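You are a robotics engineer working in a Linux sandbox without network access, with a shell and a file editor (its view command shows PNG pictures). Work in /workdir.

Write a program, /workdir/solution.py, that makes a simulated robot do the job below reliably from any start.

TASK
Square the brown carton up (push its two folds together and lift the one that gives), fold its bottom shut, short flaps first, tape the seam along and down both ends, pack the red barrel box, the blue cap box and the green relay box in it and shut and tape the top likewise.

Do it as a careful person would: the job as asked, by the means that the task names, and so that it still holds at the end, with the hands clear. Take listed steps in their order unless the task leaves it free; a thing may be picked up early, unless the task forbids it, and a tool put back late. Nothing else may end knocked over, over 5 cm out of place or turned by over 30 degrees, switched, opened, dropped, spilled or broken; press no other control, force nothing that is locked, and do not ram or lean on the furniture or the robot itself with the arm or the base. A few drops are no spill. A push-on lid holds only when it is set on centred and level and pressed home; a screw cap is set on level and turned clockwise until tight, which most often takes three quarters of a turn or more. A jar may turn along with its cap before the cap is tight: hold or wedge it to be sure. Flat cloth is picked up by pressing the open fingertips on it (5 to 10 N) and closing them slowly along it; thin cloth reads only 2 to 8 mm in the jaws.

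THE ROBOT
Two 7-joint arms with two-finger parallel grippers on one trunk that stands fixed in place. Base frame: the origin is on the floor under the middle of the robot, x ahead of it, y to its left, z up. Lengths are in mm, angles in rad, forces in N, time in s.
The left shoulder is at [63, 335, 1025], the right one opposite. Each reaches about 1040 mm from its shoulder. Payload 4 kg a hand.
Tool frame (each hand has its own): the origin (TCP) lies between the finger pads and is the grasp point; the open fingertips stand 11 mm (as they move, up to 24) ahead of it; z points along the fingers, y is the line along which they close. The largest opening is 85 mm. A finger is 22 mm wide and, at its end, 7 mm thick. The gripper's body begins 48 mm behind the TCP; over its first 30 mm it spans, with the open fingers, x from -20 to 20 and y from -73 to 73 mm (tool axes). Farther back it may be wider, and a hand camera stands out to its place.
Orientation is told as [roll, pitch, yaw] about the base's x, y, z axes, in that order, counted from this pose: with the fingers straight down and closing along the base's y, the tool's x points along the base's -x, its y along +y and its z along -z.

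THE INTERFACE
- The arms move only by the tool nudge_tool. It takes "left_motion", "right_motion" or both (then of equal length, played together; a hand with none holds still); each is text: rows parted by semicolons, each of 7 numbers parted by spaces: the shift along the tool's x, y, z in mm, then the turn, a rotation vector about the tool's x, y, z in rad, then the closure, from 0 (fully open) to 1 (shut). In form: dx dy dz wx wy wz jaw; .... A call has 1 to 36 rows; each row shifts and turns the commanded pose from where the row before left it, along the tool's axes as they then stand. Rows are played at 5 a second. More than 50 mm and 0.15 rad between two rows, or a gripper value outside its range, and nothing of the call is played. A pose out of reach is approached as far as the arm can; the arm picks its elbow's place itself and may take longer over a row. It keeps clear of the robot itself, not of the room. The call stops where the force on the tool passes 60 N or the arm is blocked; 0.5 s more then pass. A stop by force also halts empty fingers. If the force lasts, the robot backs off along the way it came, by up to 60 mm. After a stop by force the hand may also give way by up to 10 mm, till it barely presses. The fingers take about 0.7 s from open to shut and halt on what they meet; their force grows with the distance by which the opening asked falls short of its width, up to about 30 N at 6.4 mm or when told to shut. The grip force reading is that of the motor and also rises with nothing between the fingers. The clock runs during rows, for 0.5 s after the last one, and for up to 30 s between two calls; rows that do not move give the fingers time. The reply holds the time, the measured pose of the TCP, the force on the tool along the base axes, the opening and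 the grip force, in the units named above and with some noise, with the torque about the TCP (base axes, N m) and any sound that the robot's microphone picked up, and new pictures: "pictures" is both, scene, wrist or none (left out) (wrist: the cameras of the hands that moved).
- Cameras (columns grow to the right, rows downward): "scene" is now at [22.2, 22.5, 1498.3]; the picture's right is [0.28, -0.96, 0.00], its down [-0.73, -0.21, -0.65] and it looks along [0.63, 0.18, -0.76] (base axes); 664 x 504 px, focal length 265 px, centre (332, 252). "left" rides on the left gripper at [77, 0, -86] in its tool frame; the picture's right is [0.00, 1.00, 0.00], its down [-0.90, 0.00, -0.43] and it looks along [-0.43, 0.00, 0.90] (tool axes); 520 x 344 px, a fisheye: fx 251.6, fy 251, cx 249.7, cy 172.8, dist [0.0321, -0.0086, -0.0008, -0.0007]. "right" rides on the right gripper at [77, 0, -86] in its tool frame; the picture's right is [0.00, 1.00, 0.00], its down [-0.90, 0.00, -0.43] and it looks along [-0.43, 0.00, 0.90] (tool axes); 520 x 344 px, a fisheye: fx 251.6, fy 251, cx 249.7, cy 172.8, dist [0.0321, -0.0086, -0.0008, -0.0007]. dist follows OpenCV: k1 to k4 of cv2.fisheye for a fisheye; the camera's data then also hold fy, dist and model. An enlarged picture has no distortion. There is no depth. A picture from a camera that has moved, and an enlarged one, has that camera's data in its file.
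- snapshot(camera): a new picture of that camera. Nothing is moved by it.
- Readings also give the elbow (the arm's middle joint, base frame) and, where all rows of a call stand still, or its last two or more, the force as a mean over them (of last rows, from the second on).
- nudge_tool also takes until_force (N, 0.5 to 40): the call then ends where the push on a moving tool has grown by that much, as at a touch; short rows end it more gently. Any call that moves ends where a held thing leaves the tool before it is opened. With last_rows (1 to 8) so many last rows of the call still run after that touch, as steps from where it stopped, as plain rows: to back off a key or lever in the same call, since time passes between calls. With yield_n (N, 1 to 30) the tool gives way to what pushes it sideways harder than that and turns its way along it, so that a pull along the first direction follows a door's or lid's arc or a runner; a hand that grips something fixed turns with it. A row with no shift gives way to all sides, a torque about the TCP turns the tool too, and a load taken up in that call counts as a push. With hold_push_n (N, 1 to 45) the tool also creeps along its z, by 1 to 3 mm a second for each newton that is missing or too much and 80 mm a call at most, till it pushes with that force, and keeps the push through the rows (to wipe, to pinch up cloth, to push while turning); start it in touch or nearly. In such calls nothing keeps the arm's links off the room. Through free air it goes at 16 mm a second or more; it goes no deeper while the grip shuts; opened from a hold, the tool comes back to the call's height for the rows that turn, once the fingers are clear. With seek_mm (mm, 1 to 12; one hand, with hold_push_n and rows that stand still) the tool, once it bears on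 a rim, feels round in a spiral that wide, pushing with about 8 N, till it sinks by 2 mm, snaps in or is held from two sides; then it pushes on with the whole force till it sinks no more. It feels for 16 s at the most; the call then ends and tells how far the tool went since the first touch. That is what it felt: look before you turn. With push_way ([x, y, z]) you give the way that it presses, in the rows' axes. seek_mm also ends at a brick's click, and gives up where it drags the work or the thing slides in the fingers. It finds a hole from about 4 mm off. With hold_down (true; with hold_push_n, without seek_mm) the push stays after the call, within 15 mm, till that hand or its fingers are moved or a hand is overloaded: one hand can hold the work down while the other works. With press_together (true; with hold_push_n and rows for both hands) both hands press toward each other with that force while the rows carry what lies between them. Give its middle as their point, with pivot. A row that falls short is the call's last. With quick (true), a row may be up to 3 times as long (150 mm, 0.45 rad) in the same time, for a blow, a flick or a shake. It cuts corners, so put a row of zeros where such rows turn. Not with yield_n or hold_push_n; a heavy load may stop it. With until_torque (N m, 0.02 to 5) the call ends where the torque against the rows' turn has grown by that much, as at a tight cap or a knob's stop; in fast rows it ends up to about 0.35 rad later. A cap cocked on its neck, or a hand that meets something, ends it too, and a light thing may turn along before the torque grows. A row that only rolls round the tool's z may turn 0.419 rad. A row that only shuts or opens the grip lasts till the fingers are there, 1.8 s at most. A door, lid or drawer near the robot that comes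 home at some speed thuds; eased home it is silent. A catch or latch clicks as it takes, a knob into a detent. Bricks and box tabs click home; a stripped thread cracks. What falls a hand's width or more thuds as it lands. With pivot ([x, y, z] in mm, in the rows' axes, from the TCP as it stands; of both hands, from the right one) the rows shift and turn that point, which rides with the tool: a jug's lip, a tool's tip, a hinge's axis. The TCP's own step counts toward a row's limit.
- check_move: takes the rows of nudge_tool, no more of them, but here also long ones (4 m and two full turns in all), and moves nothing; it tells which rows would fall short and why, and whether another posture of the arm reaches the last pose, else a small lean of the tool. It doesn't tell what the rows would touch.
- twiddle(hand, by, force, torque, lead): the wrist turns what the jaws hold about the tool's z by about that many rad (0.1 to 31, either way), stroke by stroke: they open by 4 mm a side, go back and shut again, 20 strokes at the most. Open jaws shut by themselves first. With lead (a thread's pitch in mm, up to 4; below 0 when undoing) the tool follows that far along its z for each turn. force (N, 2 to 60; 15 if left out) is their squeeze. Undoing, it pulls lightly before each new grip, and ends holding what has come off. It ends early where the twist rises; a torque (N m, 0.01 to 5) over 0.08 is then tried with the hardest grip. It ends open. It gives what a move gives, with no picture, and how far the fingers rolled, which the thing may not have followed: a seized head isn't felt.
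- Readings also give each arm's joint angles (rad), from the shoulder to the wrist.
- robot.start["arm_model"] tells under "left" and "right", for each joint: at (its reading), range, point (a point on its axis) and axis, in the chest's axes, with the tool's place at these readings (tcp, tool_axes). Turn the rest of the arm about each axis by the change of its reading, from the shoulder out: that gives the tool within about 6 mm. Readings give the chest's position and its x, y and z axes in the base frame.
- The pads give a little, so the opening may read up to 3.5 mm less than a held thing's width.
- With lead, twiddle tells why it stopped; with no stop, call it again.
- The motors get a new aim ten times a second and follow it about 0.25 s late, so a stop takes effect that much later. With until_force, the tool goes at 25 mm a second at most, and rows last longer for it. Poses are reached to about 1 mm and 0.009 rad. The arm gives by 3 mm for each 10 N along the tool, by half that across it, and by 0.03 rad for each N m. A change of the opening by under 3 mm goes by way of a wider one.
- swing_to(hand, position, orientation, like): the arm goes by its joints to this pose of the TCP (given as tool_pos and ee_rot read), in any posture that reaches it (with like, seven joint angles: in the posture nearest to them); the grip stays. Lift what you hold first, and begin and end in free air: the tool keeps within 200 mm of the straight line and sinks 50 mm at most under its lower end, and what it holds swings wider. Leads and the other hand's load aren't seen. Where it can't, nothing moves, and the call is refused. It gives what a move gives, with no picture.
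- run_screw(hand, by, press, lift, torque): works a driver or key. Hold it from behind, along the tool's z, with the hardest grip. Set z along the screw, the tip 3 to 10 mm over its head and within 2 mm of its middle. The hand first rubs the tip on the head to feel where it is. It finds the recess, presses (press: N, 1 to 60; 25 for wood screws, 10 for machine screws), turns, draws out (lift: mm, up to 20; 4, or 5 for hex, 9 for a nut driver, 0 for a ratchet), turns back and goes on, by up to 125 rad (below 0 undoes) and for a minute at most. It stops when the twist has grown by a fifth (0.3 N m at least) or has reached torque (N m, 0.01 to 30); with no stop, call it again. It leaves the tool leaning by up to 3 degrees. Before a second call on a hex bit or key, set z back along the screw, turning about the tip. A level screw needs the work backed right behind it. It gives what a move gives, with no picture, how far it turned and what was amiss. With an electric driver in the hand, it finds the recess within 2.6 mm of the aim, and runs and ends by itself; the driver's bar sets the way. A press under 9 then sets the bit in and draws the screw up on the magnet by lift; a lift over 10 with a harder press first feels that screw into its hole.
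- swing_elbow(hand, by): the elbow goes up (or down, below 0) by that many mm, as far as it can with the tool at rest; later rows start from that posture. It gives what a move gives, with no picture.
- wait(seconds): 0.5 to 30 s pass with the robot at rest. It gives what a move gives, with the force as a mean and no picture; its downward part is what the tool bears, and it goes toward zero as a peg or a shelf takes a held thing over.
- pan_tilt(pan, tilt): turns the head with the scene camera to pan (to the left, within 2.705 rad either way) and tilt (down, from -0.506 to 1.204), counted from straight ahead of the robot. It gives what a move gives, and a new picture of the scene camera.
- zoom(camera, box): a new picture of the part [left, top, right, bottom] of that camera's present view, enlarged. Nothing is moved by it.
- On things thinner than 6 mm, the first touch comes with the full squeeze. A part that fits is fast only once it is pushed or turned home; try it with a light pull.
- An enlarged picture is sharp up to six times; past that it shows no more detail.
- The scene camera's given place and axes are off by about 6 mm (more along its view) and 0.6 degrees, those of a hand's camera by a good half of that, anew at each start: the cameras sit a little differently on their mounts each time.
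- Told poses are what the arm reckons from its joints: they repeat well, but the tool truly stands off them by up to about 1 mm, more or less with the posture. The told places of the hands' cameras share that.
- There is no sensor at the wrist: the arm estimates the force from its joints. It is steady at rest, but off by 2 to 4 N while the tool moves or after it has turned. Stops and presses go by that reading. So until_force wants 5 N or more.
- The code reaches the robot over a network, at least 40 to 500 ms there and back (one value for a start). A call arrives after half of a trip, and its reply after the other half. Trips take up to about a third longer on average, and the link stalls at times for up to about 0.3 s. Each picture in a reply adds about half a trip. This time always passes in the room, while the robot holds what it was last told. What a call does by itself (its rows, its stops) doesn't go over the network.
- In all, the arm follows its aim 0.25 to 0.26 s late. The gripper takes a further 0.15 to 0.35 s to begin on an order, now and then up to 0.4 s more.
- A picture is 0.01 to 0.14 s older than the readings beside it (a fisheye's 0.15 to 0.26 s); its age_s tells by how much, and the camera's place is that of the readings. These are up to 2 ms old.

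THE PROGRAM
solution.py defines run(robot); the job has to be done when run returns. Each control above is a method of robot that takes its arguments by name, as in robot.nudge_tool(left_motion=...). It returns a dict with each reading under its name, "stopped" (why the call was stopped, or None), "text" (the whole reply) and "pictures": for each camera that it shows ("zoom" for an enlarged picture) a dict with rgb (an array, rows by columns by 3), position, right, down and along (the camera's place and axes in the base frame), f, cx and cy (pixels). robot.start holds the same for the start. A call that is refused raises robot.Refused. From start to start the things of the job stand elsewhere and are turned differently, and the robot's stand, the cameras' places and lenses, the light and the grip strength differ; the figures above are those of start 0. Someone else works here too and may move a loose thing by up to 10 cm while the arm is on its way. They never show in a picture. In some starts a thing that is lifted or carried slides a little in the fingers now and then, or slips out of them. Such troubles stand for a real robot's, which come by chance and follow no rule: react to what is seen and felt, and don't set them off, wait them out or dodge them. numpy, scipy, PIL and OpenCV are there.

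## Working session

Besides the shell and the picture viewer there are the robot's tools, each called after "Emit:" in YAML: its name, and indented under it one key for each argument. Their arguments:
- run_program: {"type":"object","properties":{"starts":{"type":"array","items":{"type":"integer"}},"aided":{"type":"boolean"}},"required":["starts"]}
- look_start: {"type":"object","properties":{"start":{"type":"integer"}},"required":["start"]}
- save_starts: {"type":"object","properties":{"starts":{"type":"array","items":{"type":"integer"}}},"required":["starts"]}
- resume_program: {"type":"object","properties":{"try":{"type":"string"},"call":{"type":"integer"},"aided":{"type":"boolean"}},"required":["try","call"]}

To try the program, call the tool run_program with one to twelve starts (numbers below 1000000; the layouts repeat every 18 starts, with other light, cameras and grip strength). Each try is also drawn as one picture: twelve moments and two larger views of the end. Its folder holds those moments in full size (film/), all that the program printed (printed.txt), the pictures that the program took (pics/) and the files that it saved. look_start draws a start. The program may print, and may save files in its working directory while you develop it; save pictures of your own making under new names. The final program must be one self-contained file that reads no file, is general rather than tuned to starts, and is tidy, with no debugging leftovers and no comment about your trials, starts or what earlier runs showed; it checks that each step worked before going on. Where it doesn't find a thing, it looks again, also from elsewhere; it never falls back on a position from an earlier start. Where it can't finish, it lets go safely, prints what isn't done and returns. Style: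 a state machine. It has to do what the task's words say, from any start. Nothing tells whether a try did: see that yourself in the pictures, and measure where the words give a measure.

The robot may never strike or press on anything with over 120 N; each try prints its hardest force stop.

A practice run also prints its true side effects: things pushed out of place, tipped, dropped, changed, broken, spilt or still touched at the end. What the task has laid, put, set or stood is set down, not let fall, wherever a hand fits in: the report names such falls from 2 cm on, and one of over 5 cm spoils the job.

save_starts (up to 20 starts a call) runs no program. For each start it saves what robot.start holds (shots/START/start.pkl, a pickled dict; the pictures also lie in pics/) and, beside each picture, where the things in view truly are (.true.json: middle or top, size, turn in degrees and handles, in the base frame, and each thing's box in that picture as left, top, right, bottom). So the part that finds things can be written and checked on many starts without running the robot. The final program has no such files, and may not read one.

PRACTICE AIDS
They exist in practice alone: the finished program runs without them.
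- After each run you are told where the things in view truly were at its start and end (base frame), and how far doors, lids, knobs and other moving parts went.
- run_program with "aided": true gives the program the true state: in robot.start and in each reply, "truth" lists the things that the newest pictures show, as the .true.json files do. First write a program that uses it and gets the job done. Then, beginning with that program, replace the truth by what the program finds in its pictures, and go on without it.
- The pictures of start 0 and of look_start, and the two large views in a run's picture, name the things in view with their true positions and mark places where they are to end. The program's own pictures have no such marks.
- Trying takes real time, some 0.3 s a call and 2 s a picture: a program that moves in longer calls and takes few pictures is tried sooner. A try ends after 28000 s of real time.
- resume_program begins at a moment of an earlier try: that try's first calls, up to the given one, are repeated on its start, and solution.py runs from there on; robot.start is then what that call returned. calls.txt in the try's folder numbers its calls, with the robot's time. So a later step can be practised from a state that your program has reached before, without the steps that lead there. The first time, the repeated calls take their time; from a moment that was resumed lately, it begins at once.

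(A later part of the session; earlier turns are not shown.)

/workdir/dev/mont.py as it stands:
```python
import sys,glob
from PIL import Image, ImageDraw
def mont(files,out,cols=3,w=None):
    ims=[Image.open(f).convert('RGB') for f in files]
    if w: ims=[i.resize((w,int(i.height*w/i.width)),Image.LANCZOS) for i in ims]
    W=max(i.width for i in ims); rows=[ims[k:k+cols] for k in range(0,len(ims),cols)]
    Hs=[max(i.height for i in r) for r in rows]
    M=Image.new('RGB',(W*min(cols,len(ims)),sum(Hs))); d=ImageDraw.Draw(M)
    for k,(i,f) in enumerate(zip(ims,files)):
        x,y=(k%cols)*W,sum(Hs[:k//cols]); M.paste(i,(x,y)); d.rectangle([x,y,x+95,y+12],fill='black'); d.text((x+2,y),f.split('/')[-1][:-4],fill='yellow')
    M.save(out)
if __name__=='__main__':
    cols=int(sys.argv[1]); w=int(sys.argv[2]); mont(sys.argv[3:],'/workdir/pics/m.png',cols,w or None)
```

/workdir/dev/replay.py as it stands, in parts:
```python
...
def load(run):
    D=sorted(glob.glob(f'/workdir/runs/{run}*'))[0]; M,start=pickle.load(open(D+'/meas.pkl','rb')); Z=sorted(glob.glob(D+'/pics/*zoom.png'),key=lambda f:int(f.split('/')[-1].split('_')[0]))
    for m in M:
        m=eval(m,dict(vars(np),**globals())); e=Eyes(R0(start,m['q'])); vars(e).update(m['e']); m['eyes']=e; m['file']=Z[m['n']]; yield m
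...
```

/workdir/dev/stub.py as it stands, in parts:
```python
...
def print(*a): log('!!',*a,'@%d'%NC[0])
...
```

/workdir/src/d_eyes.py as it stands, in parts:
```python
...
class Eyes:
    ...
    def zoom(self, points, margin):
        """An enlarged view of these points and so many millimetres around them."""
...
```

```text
truly, at the start (base frame, mm): brown carton middle [580.0, 37.0, 742.0], turned -104.0 degrees; red barrel box middle [504.0, 275.0, 755.0], turned -138.0 degrees; brown carton inside top [539.0, 47.0, 818.0], turned -104.0 degrees; blue cap box middle [727.0, 192.0, 758.0], turned -81.0 degrees; green relay box middle [621.0, 336.0, 756.0], turned 100.0 degrees; brown carton back wall middle [543.0, -108.0, 751.0], turned to 178.0 degrees (shut 90.0, open 0.0); brown carton back bottom flap middle [460.0, -87.0, 751.0], turned to 0.0 degrees (shut 90.0, open 0.0); brown carton back top flap middle [627.0, -130.0, 751.0], turned to 0.0 degrees (shut 90.0, open 0.0); brown carton front bottom flap middle [496.0, 58.0, 742.0], turned to 0.0 degrees (shut 90.0, open 0.0); brown carton left wall middle [589.0, 71.0, 748.0], turned to 2.0 degrees (shut 90.0, open 0.0); brown carton front top flap middle [664.0, 16.0, 742.0], turned to 0.0 degrees (shut 90.0, open 0.0); brown carton left bottom flap middle [509.0, 91.0, 748.0], turned to 0.0 degrees (shut 90.0, open 0.0); brown carton left top flap middle [669.0, 51.0, 748.0], turned to 0.0 degrees (shut 90.0, open 0.0); leaflet middle [876.0, -148.0, 873.0], turned -98.0 degrees; red tape gun middle [559.0, -431.0, 769.0], turned 10.0 degrees
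truly, at the end (base frame, mm): brown carton middle [464.0, -8.0, 790.0], turned 6.0 degrees; red barrel box middle [395.0, -92.0, 762.0], turned 98.0 degrees; brown carton inside top [473.0, -84.0, 748.0], turned 6.0 degrees; blue cap box middle [552.0, -72.0, 765.0], turned 96.0 degrees; green relay box middle [473.0, -84.0, 760.0], turned -83.0 degrees; brown carton back top flap middle [477.0, -123.0, 838.0], turned to 90.2 degrees (shut 90.0, open 0.0); brown carton back wall middle [481.0, -161.0, 790.0], turned to 90.1 degrees (shut 90.0, open 0.0); brown carton left top flap middle [400.0, -93.0, 834.0], turned to 90.0 degrees (shut 90.0, open 0.0); red tape gun middle [563.0, -429.0, 769.0], turned 10.0 degrees; brown carton right top flap middle [546.0, -76.0, 834.0], turned to 90.0 degrees (shut 90.0, open 0.0); brown carton front top flap middle [469.0, -46.0, 838.0], turned to 90.3 degrees (shut 90.0, open 0.0); brown carton left wall middle [362.0, -97.0, 790.0], turned to 89.9 degrees (shut 90.0, open 0.0); brown carton back bottom flap middle [477.0, -123.0, 742.0], turned to 90.0 degrees (shut 90.0, open 0.0); brown carton left bottom flap middle [400.0, -93.0, 745.0], turned to 89.7 degrees (shut 90.0, open 0.0); brown carton right wall middle [584.0, -72.0, 790.0], turned to 89.9 degrees (shut 90.0, open 0.0)
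truly, parts that move: brown carton back wall turns from 90 (shut) to 0 (open) degrees: 178 at the start, 45 to 178 on the way, 90.1 at the end; brown carton back bottom flap turns from 90 (shut) to 0 (open) degrees: 0 at the start, -0.7 to 90.6 on the way, 90 at the end; brown carton back top flap turns from 90 (shut) to 0 (open) degrees: 0 at the start, -1.1 to 90.3 on the way, 90.2 at the end; brown carton front bottom flap turns from 90 (shut) to 0 (open) degrees: 0 at the start, 0 to 90.7 on the way, 90 at the end; brown carton left wall turns from 90 (shut) to 0 (open) degrees: 2 at the start, 2 to 135 on the way, 89.9 at the end; brown carton front top flap turns from 90 (shut) to 0 (open) degrees: 0 at the start, -2.2 to 90.3 on the way, 90.3 at the end; brown carton left bottom flap turns from 90 (shut) to 0 (open) degrees: 0 at the start, -0.4 to 142.8 on the way, 89.7 at the end; brown carton left top flap turns from 90 (shut) to 0 (open) degrees: 0 at the start, 0 to 127 on the way, 90 at the end

start 2032: the program ran to its end; ended at 1160 s after 484 calls; force stops 0; side effects: none; picture: runs/074_start2032/film.png
truly, at the start (base frame, mm): brown carton middle [531.0, 34.0, 742.0], turned -111.0 degrees; red barrel box middle [466.0, 266.0, 755.0], turned 100.0 degrees; brown carton inside top [492.0, 49.0, 818.0], turned -111.0 degrees; blue cap box middle [579.0, 229.0, 758.0], turned -95.0 degrees; green relay box middle [692.0, 207.0, 756.0], turned -34.0 degrees; brown carton back top flap middle [558.0, -137.0, 751.0], turned to 0.0 degrees (shut 90.0, open 0.0); brown carton back wall middle [478.0, -106.0, 751.0], turned to 178.0 degrees (shut 90.0, open 0.0); brown carton back bottom flap middle [397.0, -75.0, 751.0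], turned to 0.0 degrees (shut 90.0, open 0.0); brown carton front top flap middle [612.0, 3.0, 742.0], turned to 0.0 degrees (shut 90.0, open 0.0); brown carton left top flap middle [621.0, 37.0, 748.0], turned to 0.0 degrees (shut 90.0, open 0.0); brown carton left wall middle [544.0, 67.0, 748.0], turned to 2.0 degrees (shut 90.0, open 0.0); brown carton front bottom flap middle [451.0, 65.0, 742.0], turned to 0.0 degrees (shut 90.0, open 0.0); brown carton left bottom flap middle [467.0, 97.0, 748.0], turned to 0.0 degrees (shut 90.0, open 0.0); red tape gun middle [559.0, -431.0, 769.0], turned 10.0 degrees; leaflet middle [862.0, -48.0, 873.0], turned -87.0 degrees
truly, at the end (base frame, mm): brown carton middle [464.0, -10.0, 790.0], turned 7.0 degrees; red barrel box middle [396.0, -94.0, 762.0], turned -81.0 degrees; brown carton inside top [473.0, -86.0, 748.0], turned 7.0 degrees; blue cap box middle [554.0, -75.0, 765.0], turned 96.0 degrees; green relay box middle [475.0, -88.0, 760.0], turned -83.0 degrees; brown carton back top flap middle [478.0, -125.0, 838.0], turned to 90.2 degrees (shut 90.0, open 0.0); brown carton back wall middle [483.0, -163.0, 790.0], turned to 90.1 degrees (shut 90.0, open 0.0); brown carton left top flap middle [400.0, -95.0, 834.0], turned to 90.0 degrees (shut 90.0, open 0.0); red tape gun middle [559.0, -429.0, 769.0], turned 11.0 degrees; brown carton right top flap middle [547.0, -78.0, 834.0], turned to 90.0 degrees (shut 90.0, open 0.0); brown carton front top flap middle [469.0, -48.0, 838.0], turned to 90.3 degrees (shut 90.0, open 0.0); brown carton left wall middle [362.0, -100.0, 790.0], turned to 89.9 degrees (shut 90.0, open 0.0); brown carton back bottom flap middle [478.0, -125.0, 742.0], turned to 90.0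 degrees (shut 90.0, open 0.0); brown carton left bottom flap middle [400.0, -95.0, 745.0], turned to 89.7 degrees (shut 90.0, open 0.0); brown carton right wall middle [585.0, -73.0, 790.0], turned to 89.9 degrees (shut 90.0, open 0.0)
truly, parts that move: brown carton back top flap turns from 90 (shut) to 0 (open) degrees: 0 at the start, -1.5 to 90.3 on the way, 90.2 at the end; brown carton back wall turns from 90 (shut) to 0 (open) degrees: 178 at the start, 45 to 178 on the way, 90.1 at the end; brown carton back bottom flap turns from 90 (shut) to 0 (open) degrees: 0 at the start, -0.1 to 90.5 on the way, 90 at the end; brown carton front top flap turns from 90 (shut) to 0 (open) degrees: 0 at the start, -2.4 to 90.3 on the way, 90.3 at the end; brown carton left top flap turns from 90 (shut) to 0 (open) degrees: 0 at the start, 0 to 126.8 on the way, 90 at the end; brown carton left wall turns from 90 (shut) to 0 (open) degrees: 2 at the start, 2 to 135 on the way, 89.9 at the end; brown carton front bottom flap turns from 90 (shut) to 0 (open) degrees: 0 at the start, -0.1 to 90.5 on the way, 90 at the end; brown carton left bottom flap turns from 90 (shut) to 0 (open) degrees: 0 at the start, -0.3 to 152.4 on the way, 89.7 at the end

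start 2035: the program ran to its end; ended at 1294 s after 508 calls; force stops 0; side effects: none; picture: runs/074_start2035/film.png
truly, at the start (base frame, mm): brown carton middle [529.0, 109.0, 742.0], turned -77.0 degrees; red barrel box middle [394.0, 295.0, 755.0], turned 75.0 degrees; brown carton inside top [488.0, 100.0, 818.0], turned -77.0 degrees; blue cap box middle [565.0, 398.0, 758.0], turned -170.0 degrees; green relay box middle [695.0, 322.0, 756.0], turned 142.0 degrees; brown carton back bottom flap middle [478.0, -56.0, 751.0], turned to 0.0 degrees (shut 90.0, open 0.0); brown carton front bottom flap middle [445.0, 90.0, 742.0], turned to 0.0 degrees (shut 90.0, open 0.0); brown carton left bottom flap middle [441.0, 125.0, 748.0], turned to 0.0 degrees (shut 90.0, open 0.0); brown carton back wall middle [562.0, -37.0, 751.0], turned to 178.0 degrees (shut 90.0, open 0.0); brown carton left wall middle [521.0, 143.0, 748.0], turned to 2.0 degrees (shut 90.0, open 0.0); brown carton left top flap middle [602.0, 162.0, 748.0], turned to 0.0 degrees (shut 90.0, open 0.0); brown carton back top flap middle [647.0, -18.0, 751.0], turned to 0.0 degrees (shut 90.0, open 0.0); brown carton front top flap middle [613.0, 128.0, 742.0], turned to 0.0 degrees (shut 90.0, open 0.0)
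truly, at the end (base frame, mm): brown carton middle [405.0, -12.0, 790.0], turned 15.0 degrees; red barrel box middle [349.0, -104.0, 762.0], turned -74.0 degrees; brown carton inside top [424.0, -86.0, 748.0], turned 15.0 degrees; blue cap box middle [503.0, -64.0, 765.0], turned 104.0 degrees; green relay box middle [425.0, -84.0, 760.0], turned 105.0 degrees; brown carton back top flap middle [435.0, -124.0, 838.0], turned to 90.2 degrees (shut 90.0, open 0.0); red tape gun middle [511.0, -379.0, 769.0], turned 9.0 degrees; brown carton back wall middle [445.0, -161.0, 790.0], turned to 90.3 degrees (shut 90.0, open 0.0); brown carton left top flap middle [353.0, -105.0, 834.0], turned to 90.0 degrees (shut 90.0, open 0.0); brown carton right top flap middle [496.0, -68.0, 834.0], turned to 90.0 degrees (shut 90.0, open 0.0); brown carton front top flap middle [414.0, -49.0, 838.0], turned to 90.3 degrees (shut 90.0, open 0.0); brown carton left wall middle [317.0, -115.0, 790.0], turned to 89.7 degrees (shut 90.0, open 0.0); brown carton back bottom flap middle [435.0, -124.0, 742.0], turned to 90.1 degrees (shut 90.0, open 0.0); brown carton left bottom flap middle [353.0, -105.0, 745.0], turned to 89.8 degrees (shut 90.0, open 0.0); brown carton right wall middle [533.0, -58.0, 790.0], turned to 89.7 degrees (shut 90.0, open 0.0); wide-bore barrel middle [500.0, -610.0, 752.0], turned -90.0 degrees
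truly, parts that move: brown carton back bottom flap turns from 90 (shut) to 0 (open) degrees: 0 at the start, -0.4 to 90.4 on the way, 90.1 at the end; brown carton front bottom flap turns from 90 (shut) to 0 (open) degrees: 0 at the start, 0 to 90.5 on the way, 90.1 at the end; brown carton left bottom flap turns from 90 (shut) to 0 (open) degrees: 0 at the start, -0.1 to 150.6 on the way, 89.8 at the end; brown carton back wall turns from 90 (shut) to 0 (open) degrees: 178 at the start, 45 to 178 on the way, 90.3 at the end; brown carton left wall turns from 90 (shut) to 0 (open) degrees: 2 at the start, 2 to 135 on the way, 89.7 at the end; brown carton left top flap turns from 90 (shut) to 0 (open) degrees: 0 at the start, 0 to 126.6 on the way, 90 at the end; brown carton back top flap turns from 90 (shut) to 0 (open) degrees: 0 at the start, -1.6 to 90.3 on the way, 90.2 at the end; brown carton front top flap turns from 90 (shut) to 0 (open) degrees: 0 at the start, -0.8 to 90.3 on the way, 90.3 at the end
take_box: the green box has moved
```

```bash
cd /workdir
ls runs/074_start2016/pics/*.png | head -20 | xargs -n1 basename | tr '\n' ' '; python3 dev/mont.py 4 340 $(ls runs/074_start2016/pics/*.png | head -12)
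```

```text
000_left.png 000_right.png 000_scene.png 007_scene.png 008_zoom.png 009_zoom.png 010_zoom.png 011_zoom.png 012_scene.png 013_zoom.png 014_zoom.png 015_zoom.png 016_zoom.png 017_scene.png 018_scene.png 019_zoom.png 020_zoom.png 021_zoom.png 022_zoom.png 023_scene.png 
```

View /workdir/pics/m.png

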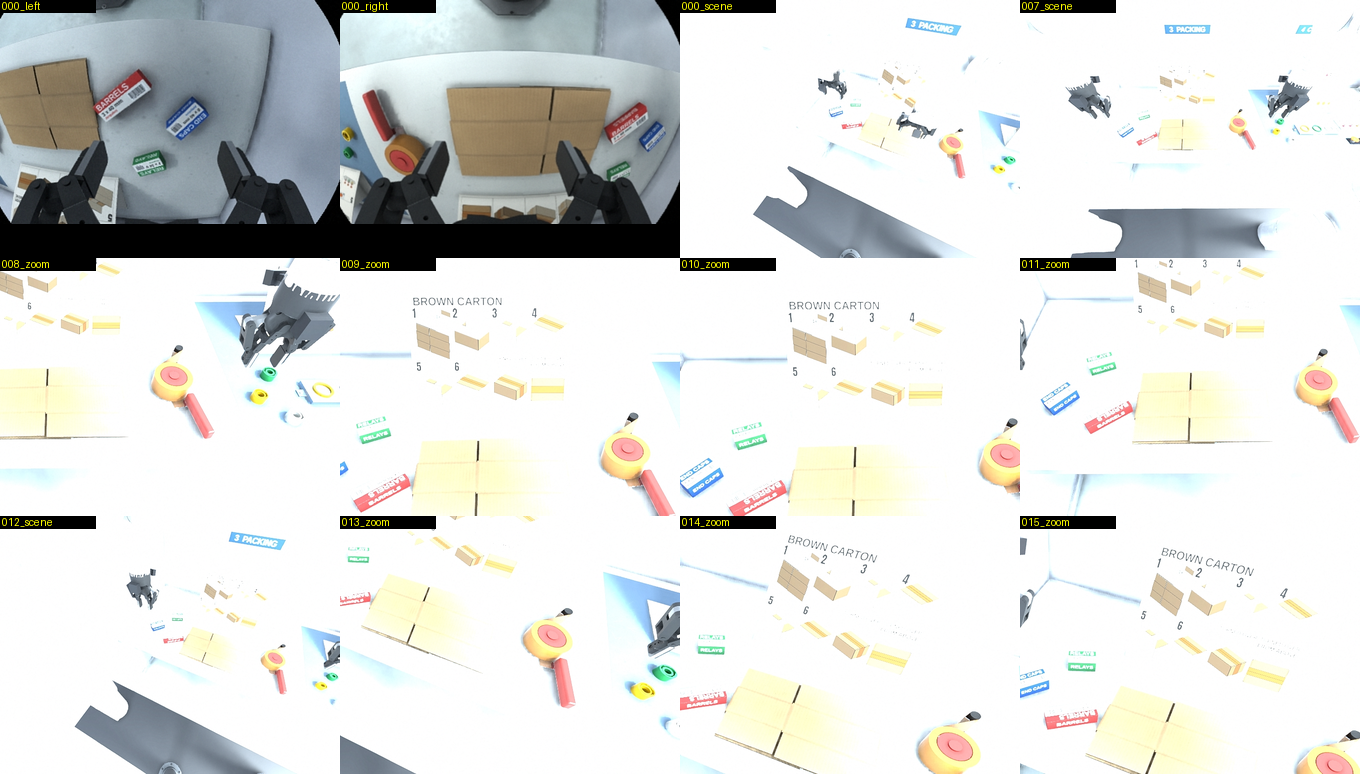

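Emit:
save_starts:
  starts: [3006,3024,3042,3060,3078,3096,3114,3132,3150,3168,3001,3002,3003,3004,3005,3007,3008,3009,3010,3011]

```text
shots/3006: start.pkl, pics/000_scene.true.json, pics/000_right.true.json, pics/000_left.true.json
shots/3024: start.pkl, pics/000_scene.true.json, pics/000_right.true.json, pics/000_left.true.json
shots/3042: start.pkl, pics/000_scene.true.json, pics/000_right.true.json, pics/000_left.true.json
shots/3060: start.pkl, pics/000_scene.true.json, pics/000_right.true.json, pics/000_left.true.json
shots/3078: start.pkl, pics/000_scene.true.json, pics/000_right.true.json, pics/000_left.true.json
shots/3096: start.pkl, pics/000_scene.true.json, pics/000_right.true.json, pics/000_left.true.json
shots/3114: start.pkl, pics/000_scene.true.json, pics/000_right.true.json, pics/000_left.true.json
shots/3132: start.pkl, pics/000_scene.true.json, pics/000_right.true.json, pics/000_left.true.json
shots/3150: start.pkl, pics/000_scene.true.json, pics/000_right.true.json, pics/000_left.true.json
shots/3168: start.pkl, pics/000_scene.true.json, pics/000_right.true.json, pics/000_left.true.json
shots/3001: start.pkl, pics/000_scene.true.json, pics/000_right.true.json, pics/000_left.true.json
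shots/3002: start.pkl, pics/000_scene.true.json, pics/000_right.true.json, pics/000_left.true.json
shots/3003: start.pkl, pics/000_scene.true.json, pics/000_right.true.json, pics/000_left.true.json
shots/3004: start.pkl, pics/000_scene.true.json, pics/000_right.true.json, pics/000_left.true.json
shots/3005: start.pkl, pics/000_scene.true.json, pics/000_right.true.json, pics/000_left.true.json
shots/3007: start.pkl, pics/000_scene.true.json, pics/000_right.true.json, pics/000_left.true.json
shots/3008: start.pkl, pics/000_scene.true.json, pics/000_right.true.json, pics/000_left.true.json
shots/3009: start.pkl, pics/000_scene.true.json, pics/000_right.true.json, pics/000_left.true.json
shots/3010: start.pkl, pics/000_scene.true.json, pics/000_right.true.json, pics/000_left.true.json
shots/3011: start.pkl, pics/000_scene.true.json, pics/000_right.true.json, pics/000_left.true.json
```

```bash
cd /workdir && cat > dev/expo.py <<'E'
import glob,numpy as np,re
from PIL import Image
seen={}
for f in glob.glob('/workdir/runs/*/pics/000_scene.png')+glob.glob('/workdir/shots/*/pics/000_scene.png'):
    s=int(re.findall(r'(\d+)/pics',f)[0])
    if s in seen: continue
    r=[]
    for c in ('scene','left','right'):
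        try: im=np.array(Image.open(f.replace('scene',c)).convert('RGB')); r.append((int(np.percentile(im.min(2),85)),round(100*float((im.min(2)>250).mean()))))
        except Exception: r.append((0,0))
    seen[s]=r
print(len(seen),'starts')
for k,c in enumerate(('scene','left','right')):
    o=sorted(seen,key=lambda s:seen[s][k]); print(c,'dark',[(s,seen[s][k][0]) for s in o[:4]],'median',seen[o[len(o)//2]][k],'bright',[(s,*seen[s][k]) for s in o[-7:]])
E
python3 dev/expo.py; cat runs/074_start2016/pics/000_scene.json | tr -d ' \n' | cut -c1-500
```

```text
111 starts
scene dark [(10, 101), (1040, 107), (1023, 113), (1019, 129)] median (156, 0) bright [(3114, 186, 2), (2007, 188, 0), (1034, 192, 1), (3, 192, 2), (2013, 195, 2), (2011, 217, 8), (2016, 255, 82)]
left dark [(1013, 122), (2035, 124), (10, 125), (1040, 125)] median (171, 0) bright [(3078, 212, 5), (118, 213, 0), (3, 214, 0), (108, 214, 3), (1016, 215, 2), (2, 221, 3), (204, 226, 7)]
right dark [(1040, 124), (2018, 143), (1018, 144), (1023, 147)] median (190, 0) bright [(3150, 230, 5), (119, 231, 6), (204, 237, 0), (206, 246, 12), (209, 250, 14), (3004, 250, 15), (16, 252, 17)]
{"position":[13.7,32.2,1492.3],"right":[0.4198,-0.9076,0.0],"down":[-0.7323,-0.3388,-0.5907],"along":[0.5361,0.248,-0.8069],"f":285.3,"cx":332.0,"cy":252.0,"age_s":0.029}
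```

Emit:
save_starts:
  starts: [20,21,22,23,24,26,27,28,29,30,31,32,33,34,35,36,37,38,39,40]

```text
shots/20: start.pkl, pics/000_scene.true.json, pics/000_right.true.json, pics/000_left.true.json
shots/21: start.pkl, pics/000_scene.true.json, pics/000_right.true.json, pics/000_left.true.json
shots/22: start.pkl, pics/000_scene.true.json, pics/000_right.true.json, pics/000_left.true.json
shots/23: start.pkl, pics/000_scene.true.json, pics/000_right.true.json, pics/000_left.true.json
shots/24: start.pkl, pics/000_scene.true.json, pics/000_right.true.json, pics/000_left.true.json
shots/26: start.pkl, pics/000_scene.true.json, pics/000_right.true.json, pics/000_left.true.json
shots/27: start.pkl, pics/000_scene.true.json, pics/000_right.true.json, pics/000_left.true.json
shots/28: start.pkl, pics/000_scene.true.json, pics/000_right.true.json, pics/000_left.true.json
shots/29: start.pkl, pics/000_scene.true.json, pics/000_right.true.json, pics/000_left.true.json
shots/30: start.pkl, pics/000_scene.true.json, pics/000_right.true.json, pics/000_left.true.json
shots/31: start.pkl, pics/000_scene.true.json, pics/000_right.true.json, pics/000_left.true.json
shots/32: start.pkl, pics/000_scene.true.json, pics/000_right.true.json, pics/000_left.true.json
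shots/33: start.pkl, pics/000_scene.true.json, pics/000_right.true.json, pics/000_left.true.json
shots/34: start.pkl, pics/000_scene.true.json, pics/000_right.true.json, pics/000_left.true.json
shots/35: start.pkl, pics/000_scene.true.json, pics/000_right.true.json, pics/000_left.true.json
shots/36: start.pkl, pics/000_scene.true.json, pics/000_right.true.json, pics/000_left.true.json
shots/37: start.pkl, pics/000_scene.true.json, pics/000_right.true.json, pics/000_left.true.json
shots/38: start.pkl, pics/000_scene.true.json, pics/000_right.true.json, pics/000_left.true.json
shots/39: start.pkl, pics/000_scene.true.json, pics/000_right.true.json, pics/000_left.true.json
shots/40: start.pkl, pics/000_scene.true.json, pics/000_right.true.json, pics/000_left.true.json
```

Emit:
save_starts:
  starts: [41,42,43,44,45,46,47,48,49,50,51,52,53,54,55,56,57,58,59,60]

```text
shots/41: start.pkl, pics/000_scene.true.json, pics/000_right.true.json, pics/000_left.true.json
shots/42: start.pkl, pics/000_scene.true.json, pics/000_right.true.json, pics/000_left.true.json
shots/43: start.pkl, pics/000_scene.true.json, pics/000_right.true.json, pics/000_left.true.json
shots/44: start.pkl, pics/000_scene.true.json, pics/000_right.true.json, pics/000_left.true.json
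shots/45: start.pkl, pics/000_scene.true.json, pics/000_right.true.json, pics/000_left.true.json
shots/46: start.pkl, pics/000_scene.true.json, pics/000_right.true.json, pics/000_left.true.json
shots/47: start.pkl, pics/000_scene.true.json, pics/000_right.true.json, pics/000_left.true.json
shots/48: start.pkl, pics/000_scene.true.json, pics/000_right.true.json, pics/000_left.true.json
shots/49: start.pkl, pics/000_scene.true.json, pics/000_right.true.json, pics/000_left.true.json
shots/50: start.pkl, pics/000_scene.true.json, pics/000_right.true.json, pics/000_left.true.json
shots/51: start.pkl, pics/000_scene.true.json, pics/000_right.true.json, pics/000_left.true.json
shots/52: start.pkl, pics/000_scene.true.json, pics/000_right.true.json, pics/000_left.true.json
shots/53: start.pkl, pics/000_scene.true.json, pics/000_right.true.json, pics/000_left.true.json
shots/54: start.pkl, pics/000_scene.true.json, pics/000_right.true.json, pics/000_left.true.json
shots/55: start.pkl, pics/000_scene.true.json, pics/000_right.true.json, pics/000_left.true.json
shots/56: start.pkl, pics/000_scene.true.json, pics/000_right.true.json, pics/000_left.true.json
shots/57: start.pkl, pics/000_scene.true.json, pics/000_right.true.json, pics/000_left.true.json
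shots/58: start.pkl, pics/000_scene.true.json, pics/000_right.true.json, pics/000_left.true.json
shots/59: start.pkl, pics/000_scene.true.json, pics/000_right.true.json, pics/000_left.true.json
shots/60: start.pkl, pics/000_scene.true.json, pics/000_right.true.json, pics/000_left.true.json
```

Emit:
save_starts:
  starts: [61,62,63,64,65,66,67,68,69,70,71,72,73,74,75,76,77,78,79,80]

```text
shots/61: start.pkl, pics/000_scene.true.json, pics/000_right.true.json, pics/000_left.true.json
shots/62: start.pkl, pics/000_scene.true.json, pics/000_right.true.json, pics/000_left.true.json
shots/63: start.pkl, pics/000_scene.true.json, pics/000_right.true.json, pics/000_left.true.json
shots/64: start.pkl, pics/000_scene.true.json, pics/000_right.true.json, pics/000_left.true.json
shots/65: start.pkl, pics/000_scene.true.json, pics/000_right.true.json, pics/000_left.true.json
shots/66: start.pkl, pics/000_scene.true.json, pics/000_right.true.json, pics/000_left.true.json
shots/67: start.pkl, pics/000_scene.true.json, pics/000_right.true.json, pics/000_left.true.json
shots/68: start.pkl, pics/000_scene.true.json, pics/000_right.true.json, pics/000_left.true.json
shots/69: start.pkl, pics/000_scene.true.json, pics/000_right.true.json, pics/000_left.true.json
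shots/70: start.pkl, pics/000_scene.true.json, pics/000_right.true.json, pics/000_left.true.json
shots/71: start.pkl, pics/000_scene.true.json, pics/000_right.true.json, pics/000_left.true.json
shots/72: start.pkl, pics/000_scene.true.json, pics/000_right.true.json, pics/000_left.true.json
shots/73: start.pkl, pics/000_scene.true.json, pics/000_right.true.json, pics/000_left.true.json
shots/74: start.pkl, pics/000_scene.true.json, pics/000_right.true.json, pics/000_left.true.json
shots/75: start.pkl, pics/000_scene.true.json, pics/000_right.true.json, pics/000_left.true.json
shots/76: start.pkl, pics/000_scene.true.json, pics/000_right.true.json, pics/000_left.true.json
shots/77: start.pkl, pics/000_scene.true.json, pics/000_right.true.json, pics/000_left.true.json
shots/78: start.pkl, pics/000_scene.true.json, pics/000_right.true.json, pics/000_left.true.json
shots/79: start.pkl, pics/000_scene.true.json, pics/000_right.true.json, pics/000_left.true.json
shots/80: start.pkl, pics/000_scene.true.json, pics/000_right.true.json, pics/000_left.true.json
```

Emit:
save_starts:
  starts: [81,82,83,84,85,86,87,88,89,90,91,92,93,94,95,96,97,98,99,100]

```text
shots/81: start.pkl, pics/000_scene.true.json, pics/000_right.true.json, pics/000_left.true.json
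shots/82: start.pkl, pics/000_scene.true.json, pics/000_right.true.json, pics/000_left.true.json
shots/83: start.pkl, pics/000_scene.true.json, pics/000_right.true.json, pics/000_left.true.json
shots/84: start.pkl, pics/000_scene.true.json, pics/000_right.true.json, pics/000_left.true.json
shots/85: start.pkl, pics/000_scene.true.json, pics/000_right.true.json, pics/000_left.true.json
shots/86: start.pkl, pics/000_scene.true.json, pics/000_right.true.json, pics/000_left.true.json
shots/87: start.pkl, pics/000_scene.true.json, pics/000_right.true.json, pics/000_left.true.json
shots/88: start.pkl, pics/000_scene.true.json, pics/000_right.true.json, pics/000_left.true.json
shots/89: start.pkl, pics/000_scene.true.json, pics/000_right.true.json, pics/000_left.true.json
shots/90: start.pkl, pics/000_scene.true.json, pics/000_right.true.json, pics/000_left.true.json
shots/91: start.pkl, pics/000_scene.true.json, pics/000_right.true.json, pics/000_left.true.json
shots/92: start.pkl, pics/000_scene.true.json, pics/000_right.true.json, pics/000_left.true.json
shots/93: start.pkl, pics/000_scene.true.json, pics/000_right.true.json, pics/000_left.true.json
shots/94: start.pkl, pics/000_scene.true.json, pics/000_right.true.json, pics/000_left.true.json
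shots/95: start.pkl, pics/000_scene.true.json, pics/000_right.true.json, pics/000_left.true.json
shots/96: start.pkl, pics/000_scene.true.json, pics/000_right.true.json, pics/000_left.true.json
shots/97: start.pkl, pics/000_scene.true.json, pics/000_right.true.json, pics/000_left.true.json
shots/98: start.pkl, pics/000_scene.true.json, pics/000_right.true.json, pics/000_left.true.json
shots/99: start.pkl, pics/000_scene.true.json, pics/000_right.true.json, pics/000_left.true.json
shots/100: start.pkl, pics/000_scene.true.json, pics/000_right.true.json, pics/000_left.true.json
```

```bash
cd /workdir && python3 dev/expo.py; grep -n "" runs/074_start2030/calls.txt | sed -n '1,3p' | cut -c1-200; python3 - <<'E'
import re
L=open('/workdir/runs/074_start2030/calls.txt').read().splitlines()
print(len(L))
for l in L[-30:]: print(l[:170])
E
```

```text
191 starts
scene dark [(10, 101), (1040, 107), (21, 111), (1023, 113)] median (155, 0) bright [(84, 191, 1), (1034, 192, 1), (3, 192, 2), (66, 194, 2), (2013, 195, 2), (2011, 217, 8), (2016, 255, 82)]
left dark [(54, 119), (1013, 122), (2035, 124), (21, 124)] median (167, 0) bright [(24, 213, 0), (3, 214, 0), (33, 214, 2), (108, 214, 3), (1016, 215, 2), (2, 221, 3), (204, 226, 7)]
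right dark [(99, 118), (92, 118), (80, 123), (1040, 124)] median (188, 0) bright [(84, 234, 0), (204, 237, 0), (206, 246, 12), (209, 250, 14), (3004, 250, 15), (57, 252, 16), (16, 252, 17)]
1:1 8.7 s swing_to
2:2 10.8 s nudge_tool
3:3 18.7 s swing_to
463
434 1022.7 s swing_to
435 1023.0 s zoom
436 1023.5 s zoom
437 1024.2 s zoom
438 1024.7 s zoom
439 1029.3 s swing_to
440 1030.9 s nudge_tool
441 1032.9 s nudge_tool
442 1035.0 s nudge_tool
443 1036.0 s nudge_tool
444 1040.2 s swing_to
445 1040.4 s zoom
446 1041.0 s zoom
447 1041.7 s zoom
448 1042.2 s zoom
449 1046.6 s swing_to
450 1048.7 s nudge_tool
451 1050.7 s nudge_tool
452 1053.0 s nudge_tool
453 1057.1 s swing_to
454 1057.5 s zoom
455 1058.0 s zoom
456 1058.7 s zoom
457 1059.2 s zoom
458 1063.9 s swing_to
459 1065.5 s nudge_tool
460 1067.4 s nudge_tool
461 1068.9 s nudge_tool
462 1070.9 s nudge_tool
463 1075.0 s swing_to
```

View /workdir/runs/074_start2030/film.png

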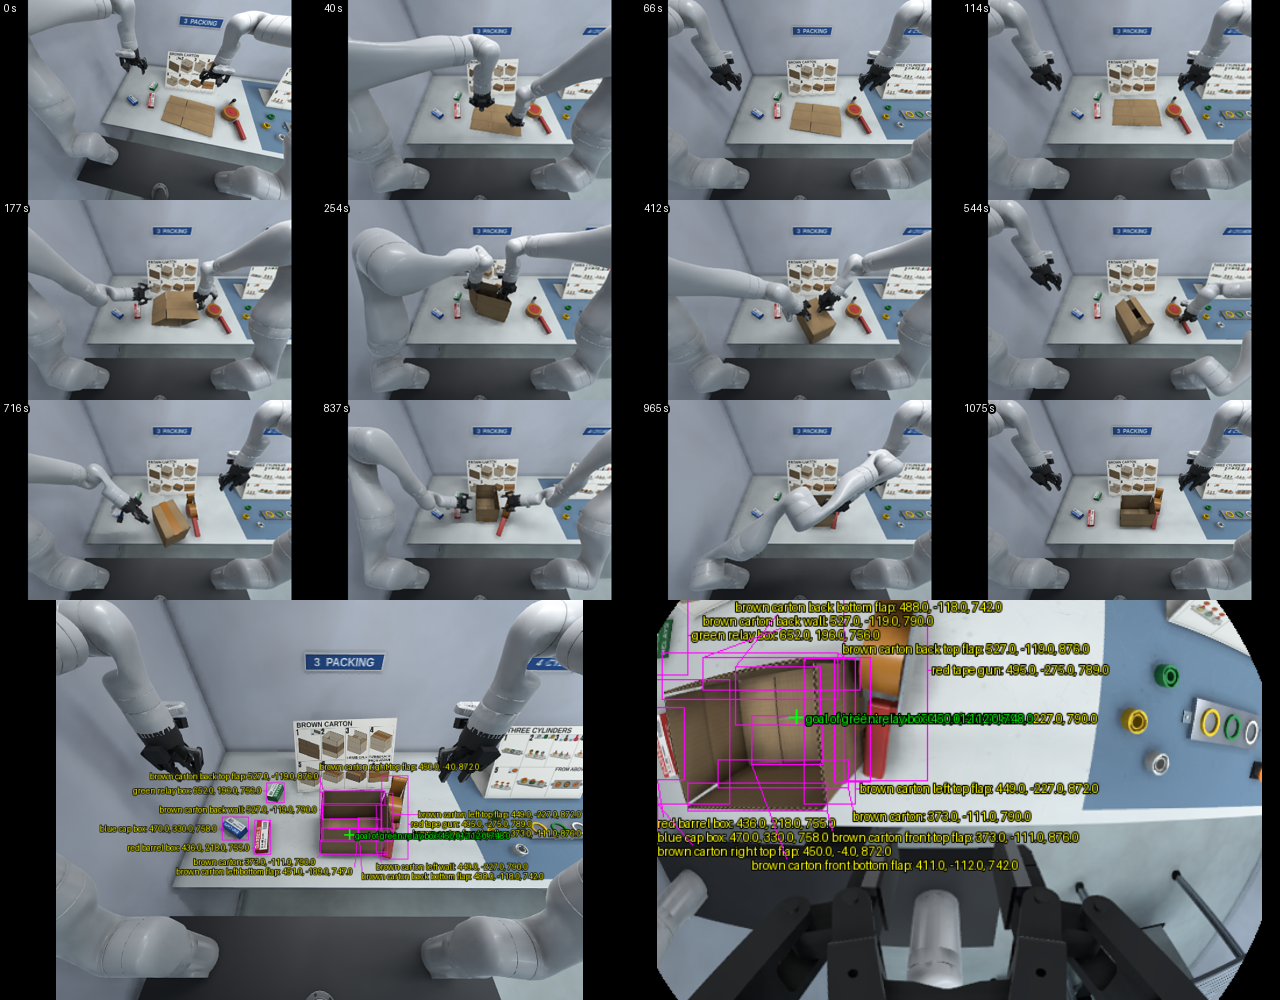

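```bash
cd /workdir && python3 dev/legs.py 074; python3 - <<'E'
import json,glob
for s in (2030,2019):
    D=f'/workdir/runs/074_start{s}'
    Z=sorted(glob.glob(D+'/pics/*zoom.json'),key=lambda f:int(f.split('/')[-1].split('_')[0]))
    C=[l.split() for l in open(D+'/calls.txt') if l.split()[3]=='zoom']; J=[json.load(open(f)) for f in Z]
    far=[k for k,j in enumerate(J) if j['position'][2]<1200 and j['along'][1]>.1 and j['along'][0]<-.25 and j['along'][2]<-.75 and J[k-1]['position'][2]>1300 and j['position'][1]>-200]
    print(s,len(Z),len(C),[(Z[k].split('/')[-1],C[k][:2]) for k in far])
    print(' '.join('%s%s'%(f.split('/')[-1][:3],'s' if j['position'][2]>1300 else 'h') for f,j in list(zip(Z,J))[-62:]) if s==2019 else open(D+'/calls.txt').read().splitlines()[int(C[far[0]][0])-16:int(C[far[0]][0])+3])
E
```

```text
2030 130 130 [('319_zoom.json', ['277', '705.5'])]
['262 672.2 s nudge_tool', '263 674.0 s nudge_tool', '264 678.0 s nudge_tool', '265 681.6 s nudge_tool', '266 687.2 s nudge_tool', '267 689.8 s nudge_tool', '268 692.8 s nudge_tool', '269 695.7 s swing_to', '270 697.1 s nudge_tool', '271 700.0 s swing_to', '272 700.3 s zoom', '273 700.9 s zoom', '274 701.5 s zoom', '275 704.0 s swing_to', '276 705.2 s nudge_tool', '277 705.5 s zoom', '278 706.6 s nudge_tool', '279 708.8 s swing_to', '280 709.0 s zoom']
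2019 139 139 [('270_zoom.json', ['231', '536.2']), ('574_zoom.json', ['520', '1200.7']), ('646_zoom.json', ['590', '1347.3'])]
393s 397s 408s 409s 415s 426s 427s 428s 434s 443s 449s 466s 467s 468s 469s 473s 476h 482s 483s 484s 486s 487s 488s 489s 490s 494s 502s 503s 504s 505s 506s 510s 513h 518h 519s 525h 527h 529h 531h 536h 546h 569s 570s 574h 577s 578s 579s 583s 586h 590h 591s 597h 599h 601h 603h 609h 618h 642s 643s 646h 649s 650s
```

View /workdir/pics/m.png

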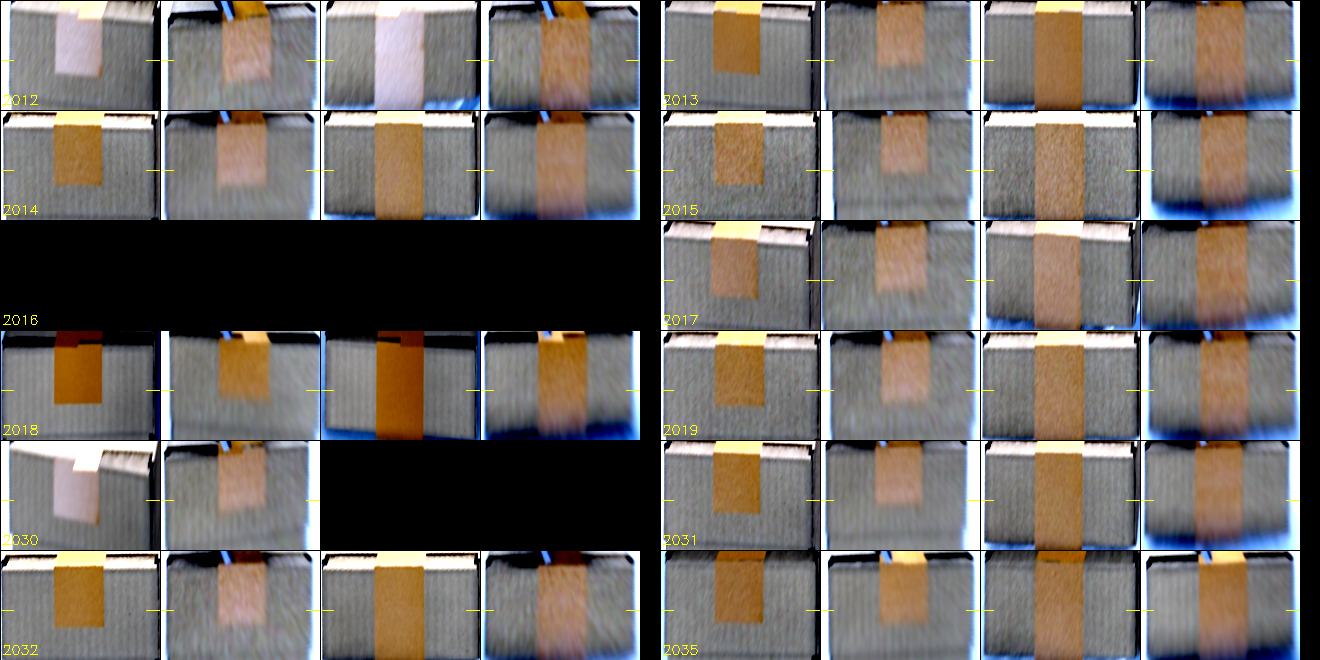

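```bash
cd /workdir && P=runs/074_start2019/pics; python3 dev/mont.py 3 440 $P/570_zoom.png $P/574_zoom.png $P/646_zoom.png runs/074_start2030/pics/{313,319}_zoom.png $P/529_zoom.png
```

```text
Traceback (most recent call last):
  File "/workdir/dev/mont.py", line 13, in <module>
    cols=int(sys.argv[1]); w=int(sys.argv[2]); mont(sys.argv[3:],'/workdir/pics/m.png',cols,w or None)
                                               ~~~~^^^^^^^^^^^^^^^^^^^^^^^^^^^^^^^^^^^^^^^^^^^^^^^^^^^
  File "/workdir/dev/mont.py", line 4, in mont
    ims=[Image.open(f).convert('RGB') for f in files]
         ~~~~~~~~~~^^^
FileNotFoundError: [Errno 2] No such file or directory: 'runs/074_start2030/pics/313_zoom.png'
```

View /workdir/pics/m.png

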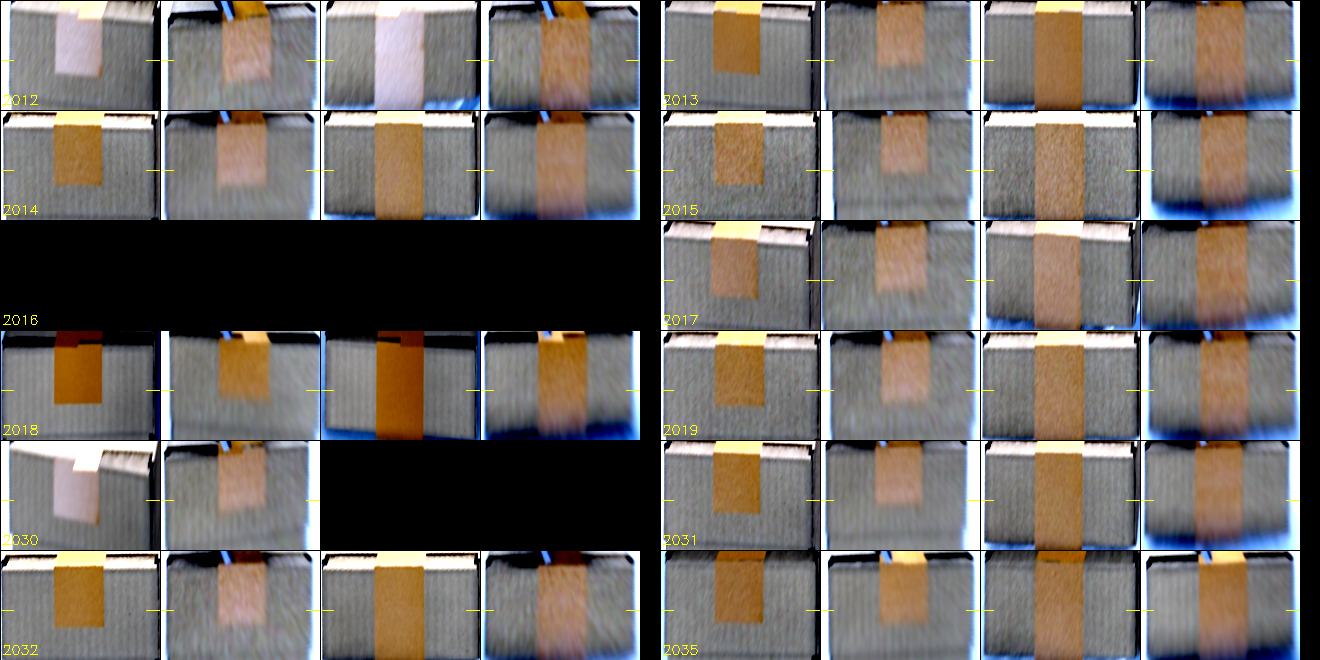

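```bash
cd /workdir && P=runs/074_start2019/pics; python3 dev/mont.py 3 440 $P/570_zoom.png $P/574_zoom.png $P/646_zoom.png runs/074_start2030/pics/{315,319}_zoom.png $P/529_zoom.png
```

```text
(no output)
```

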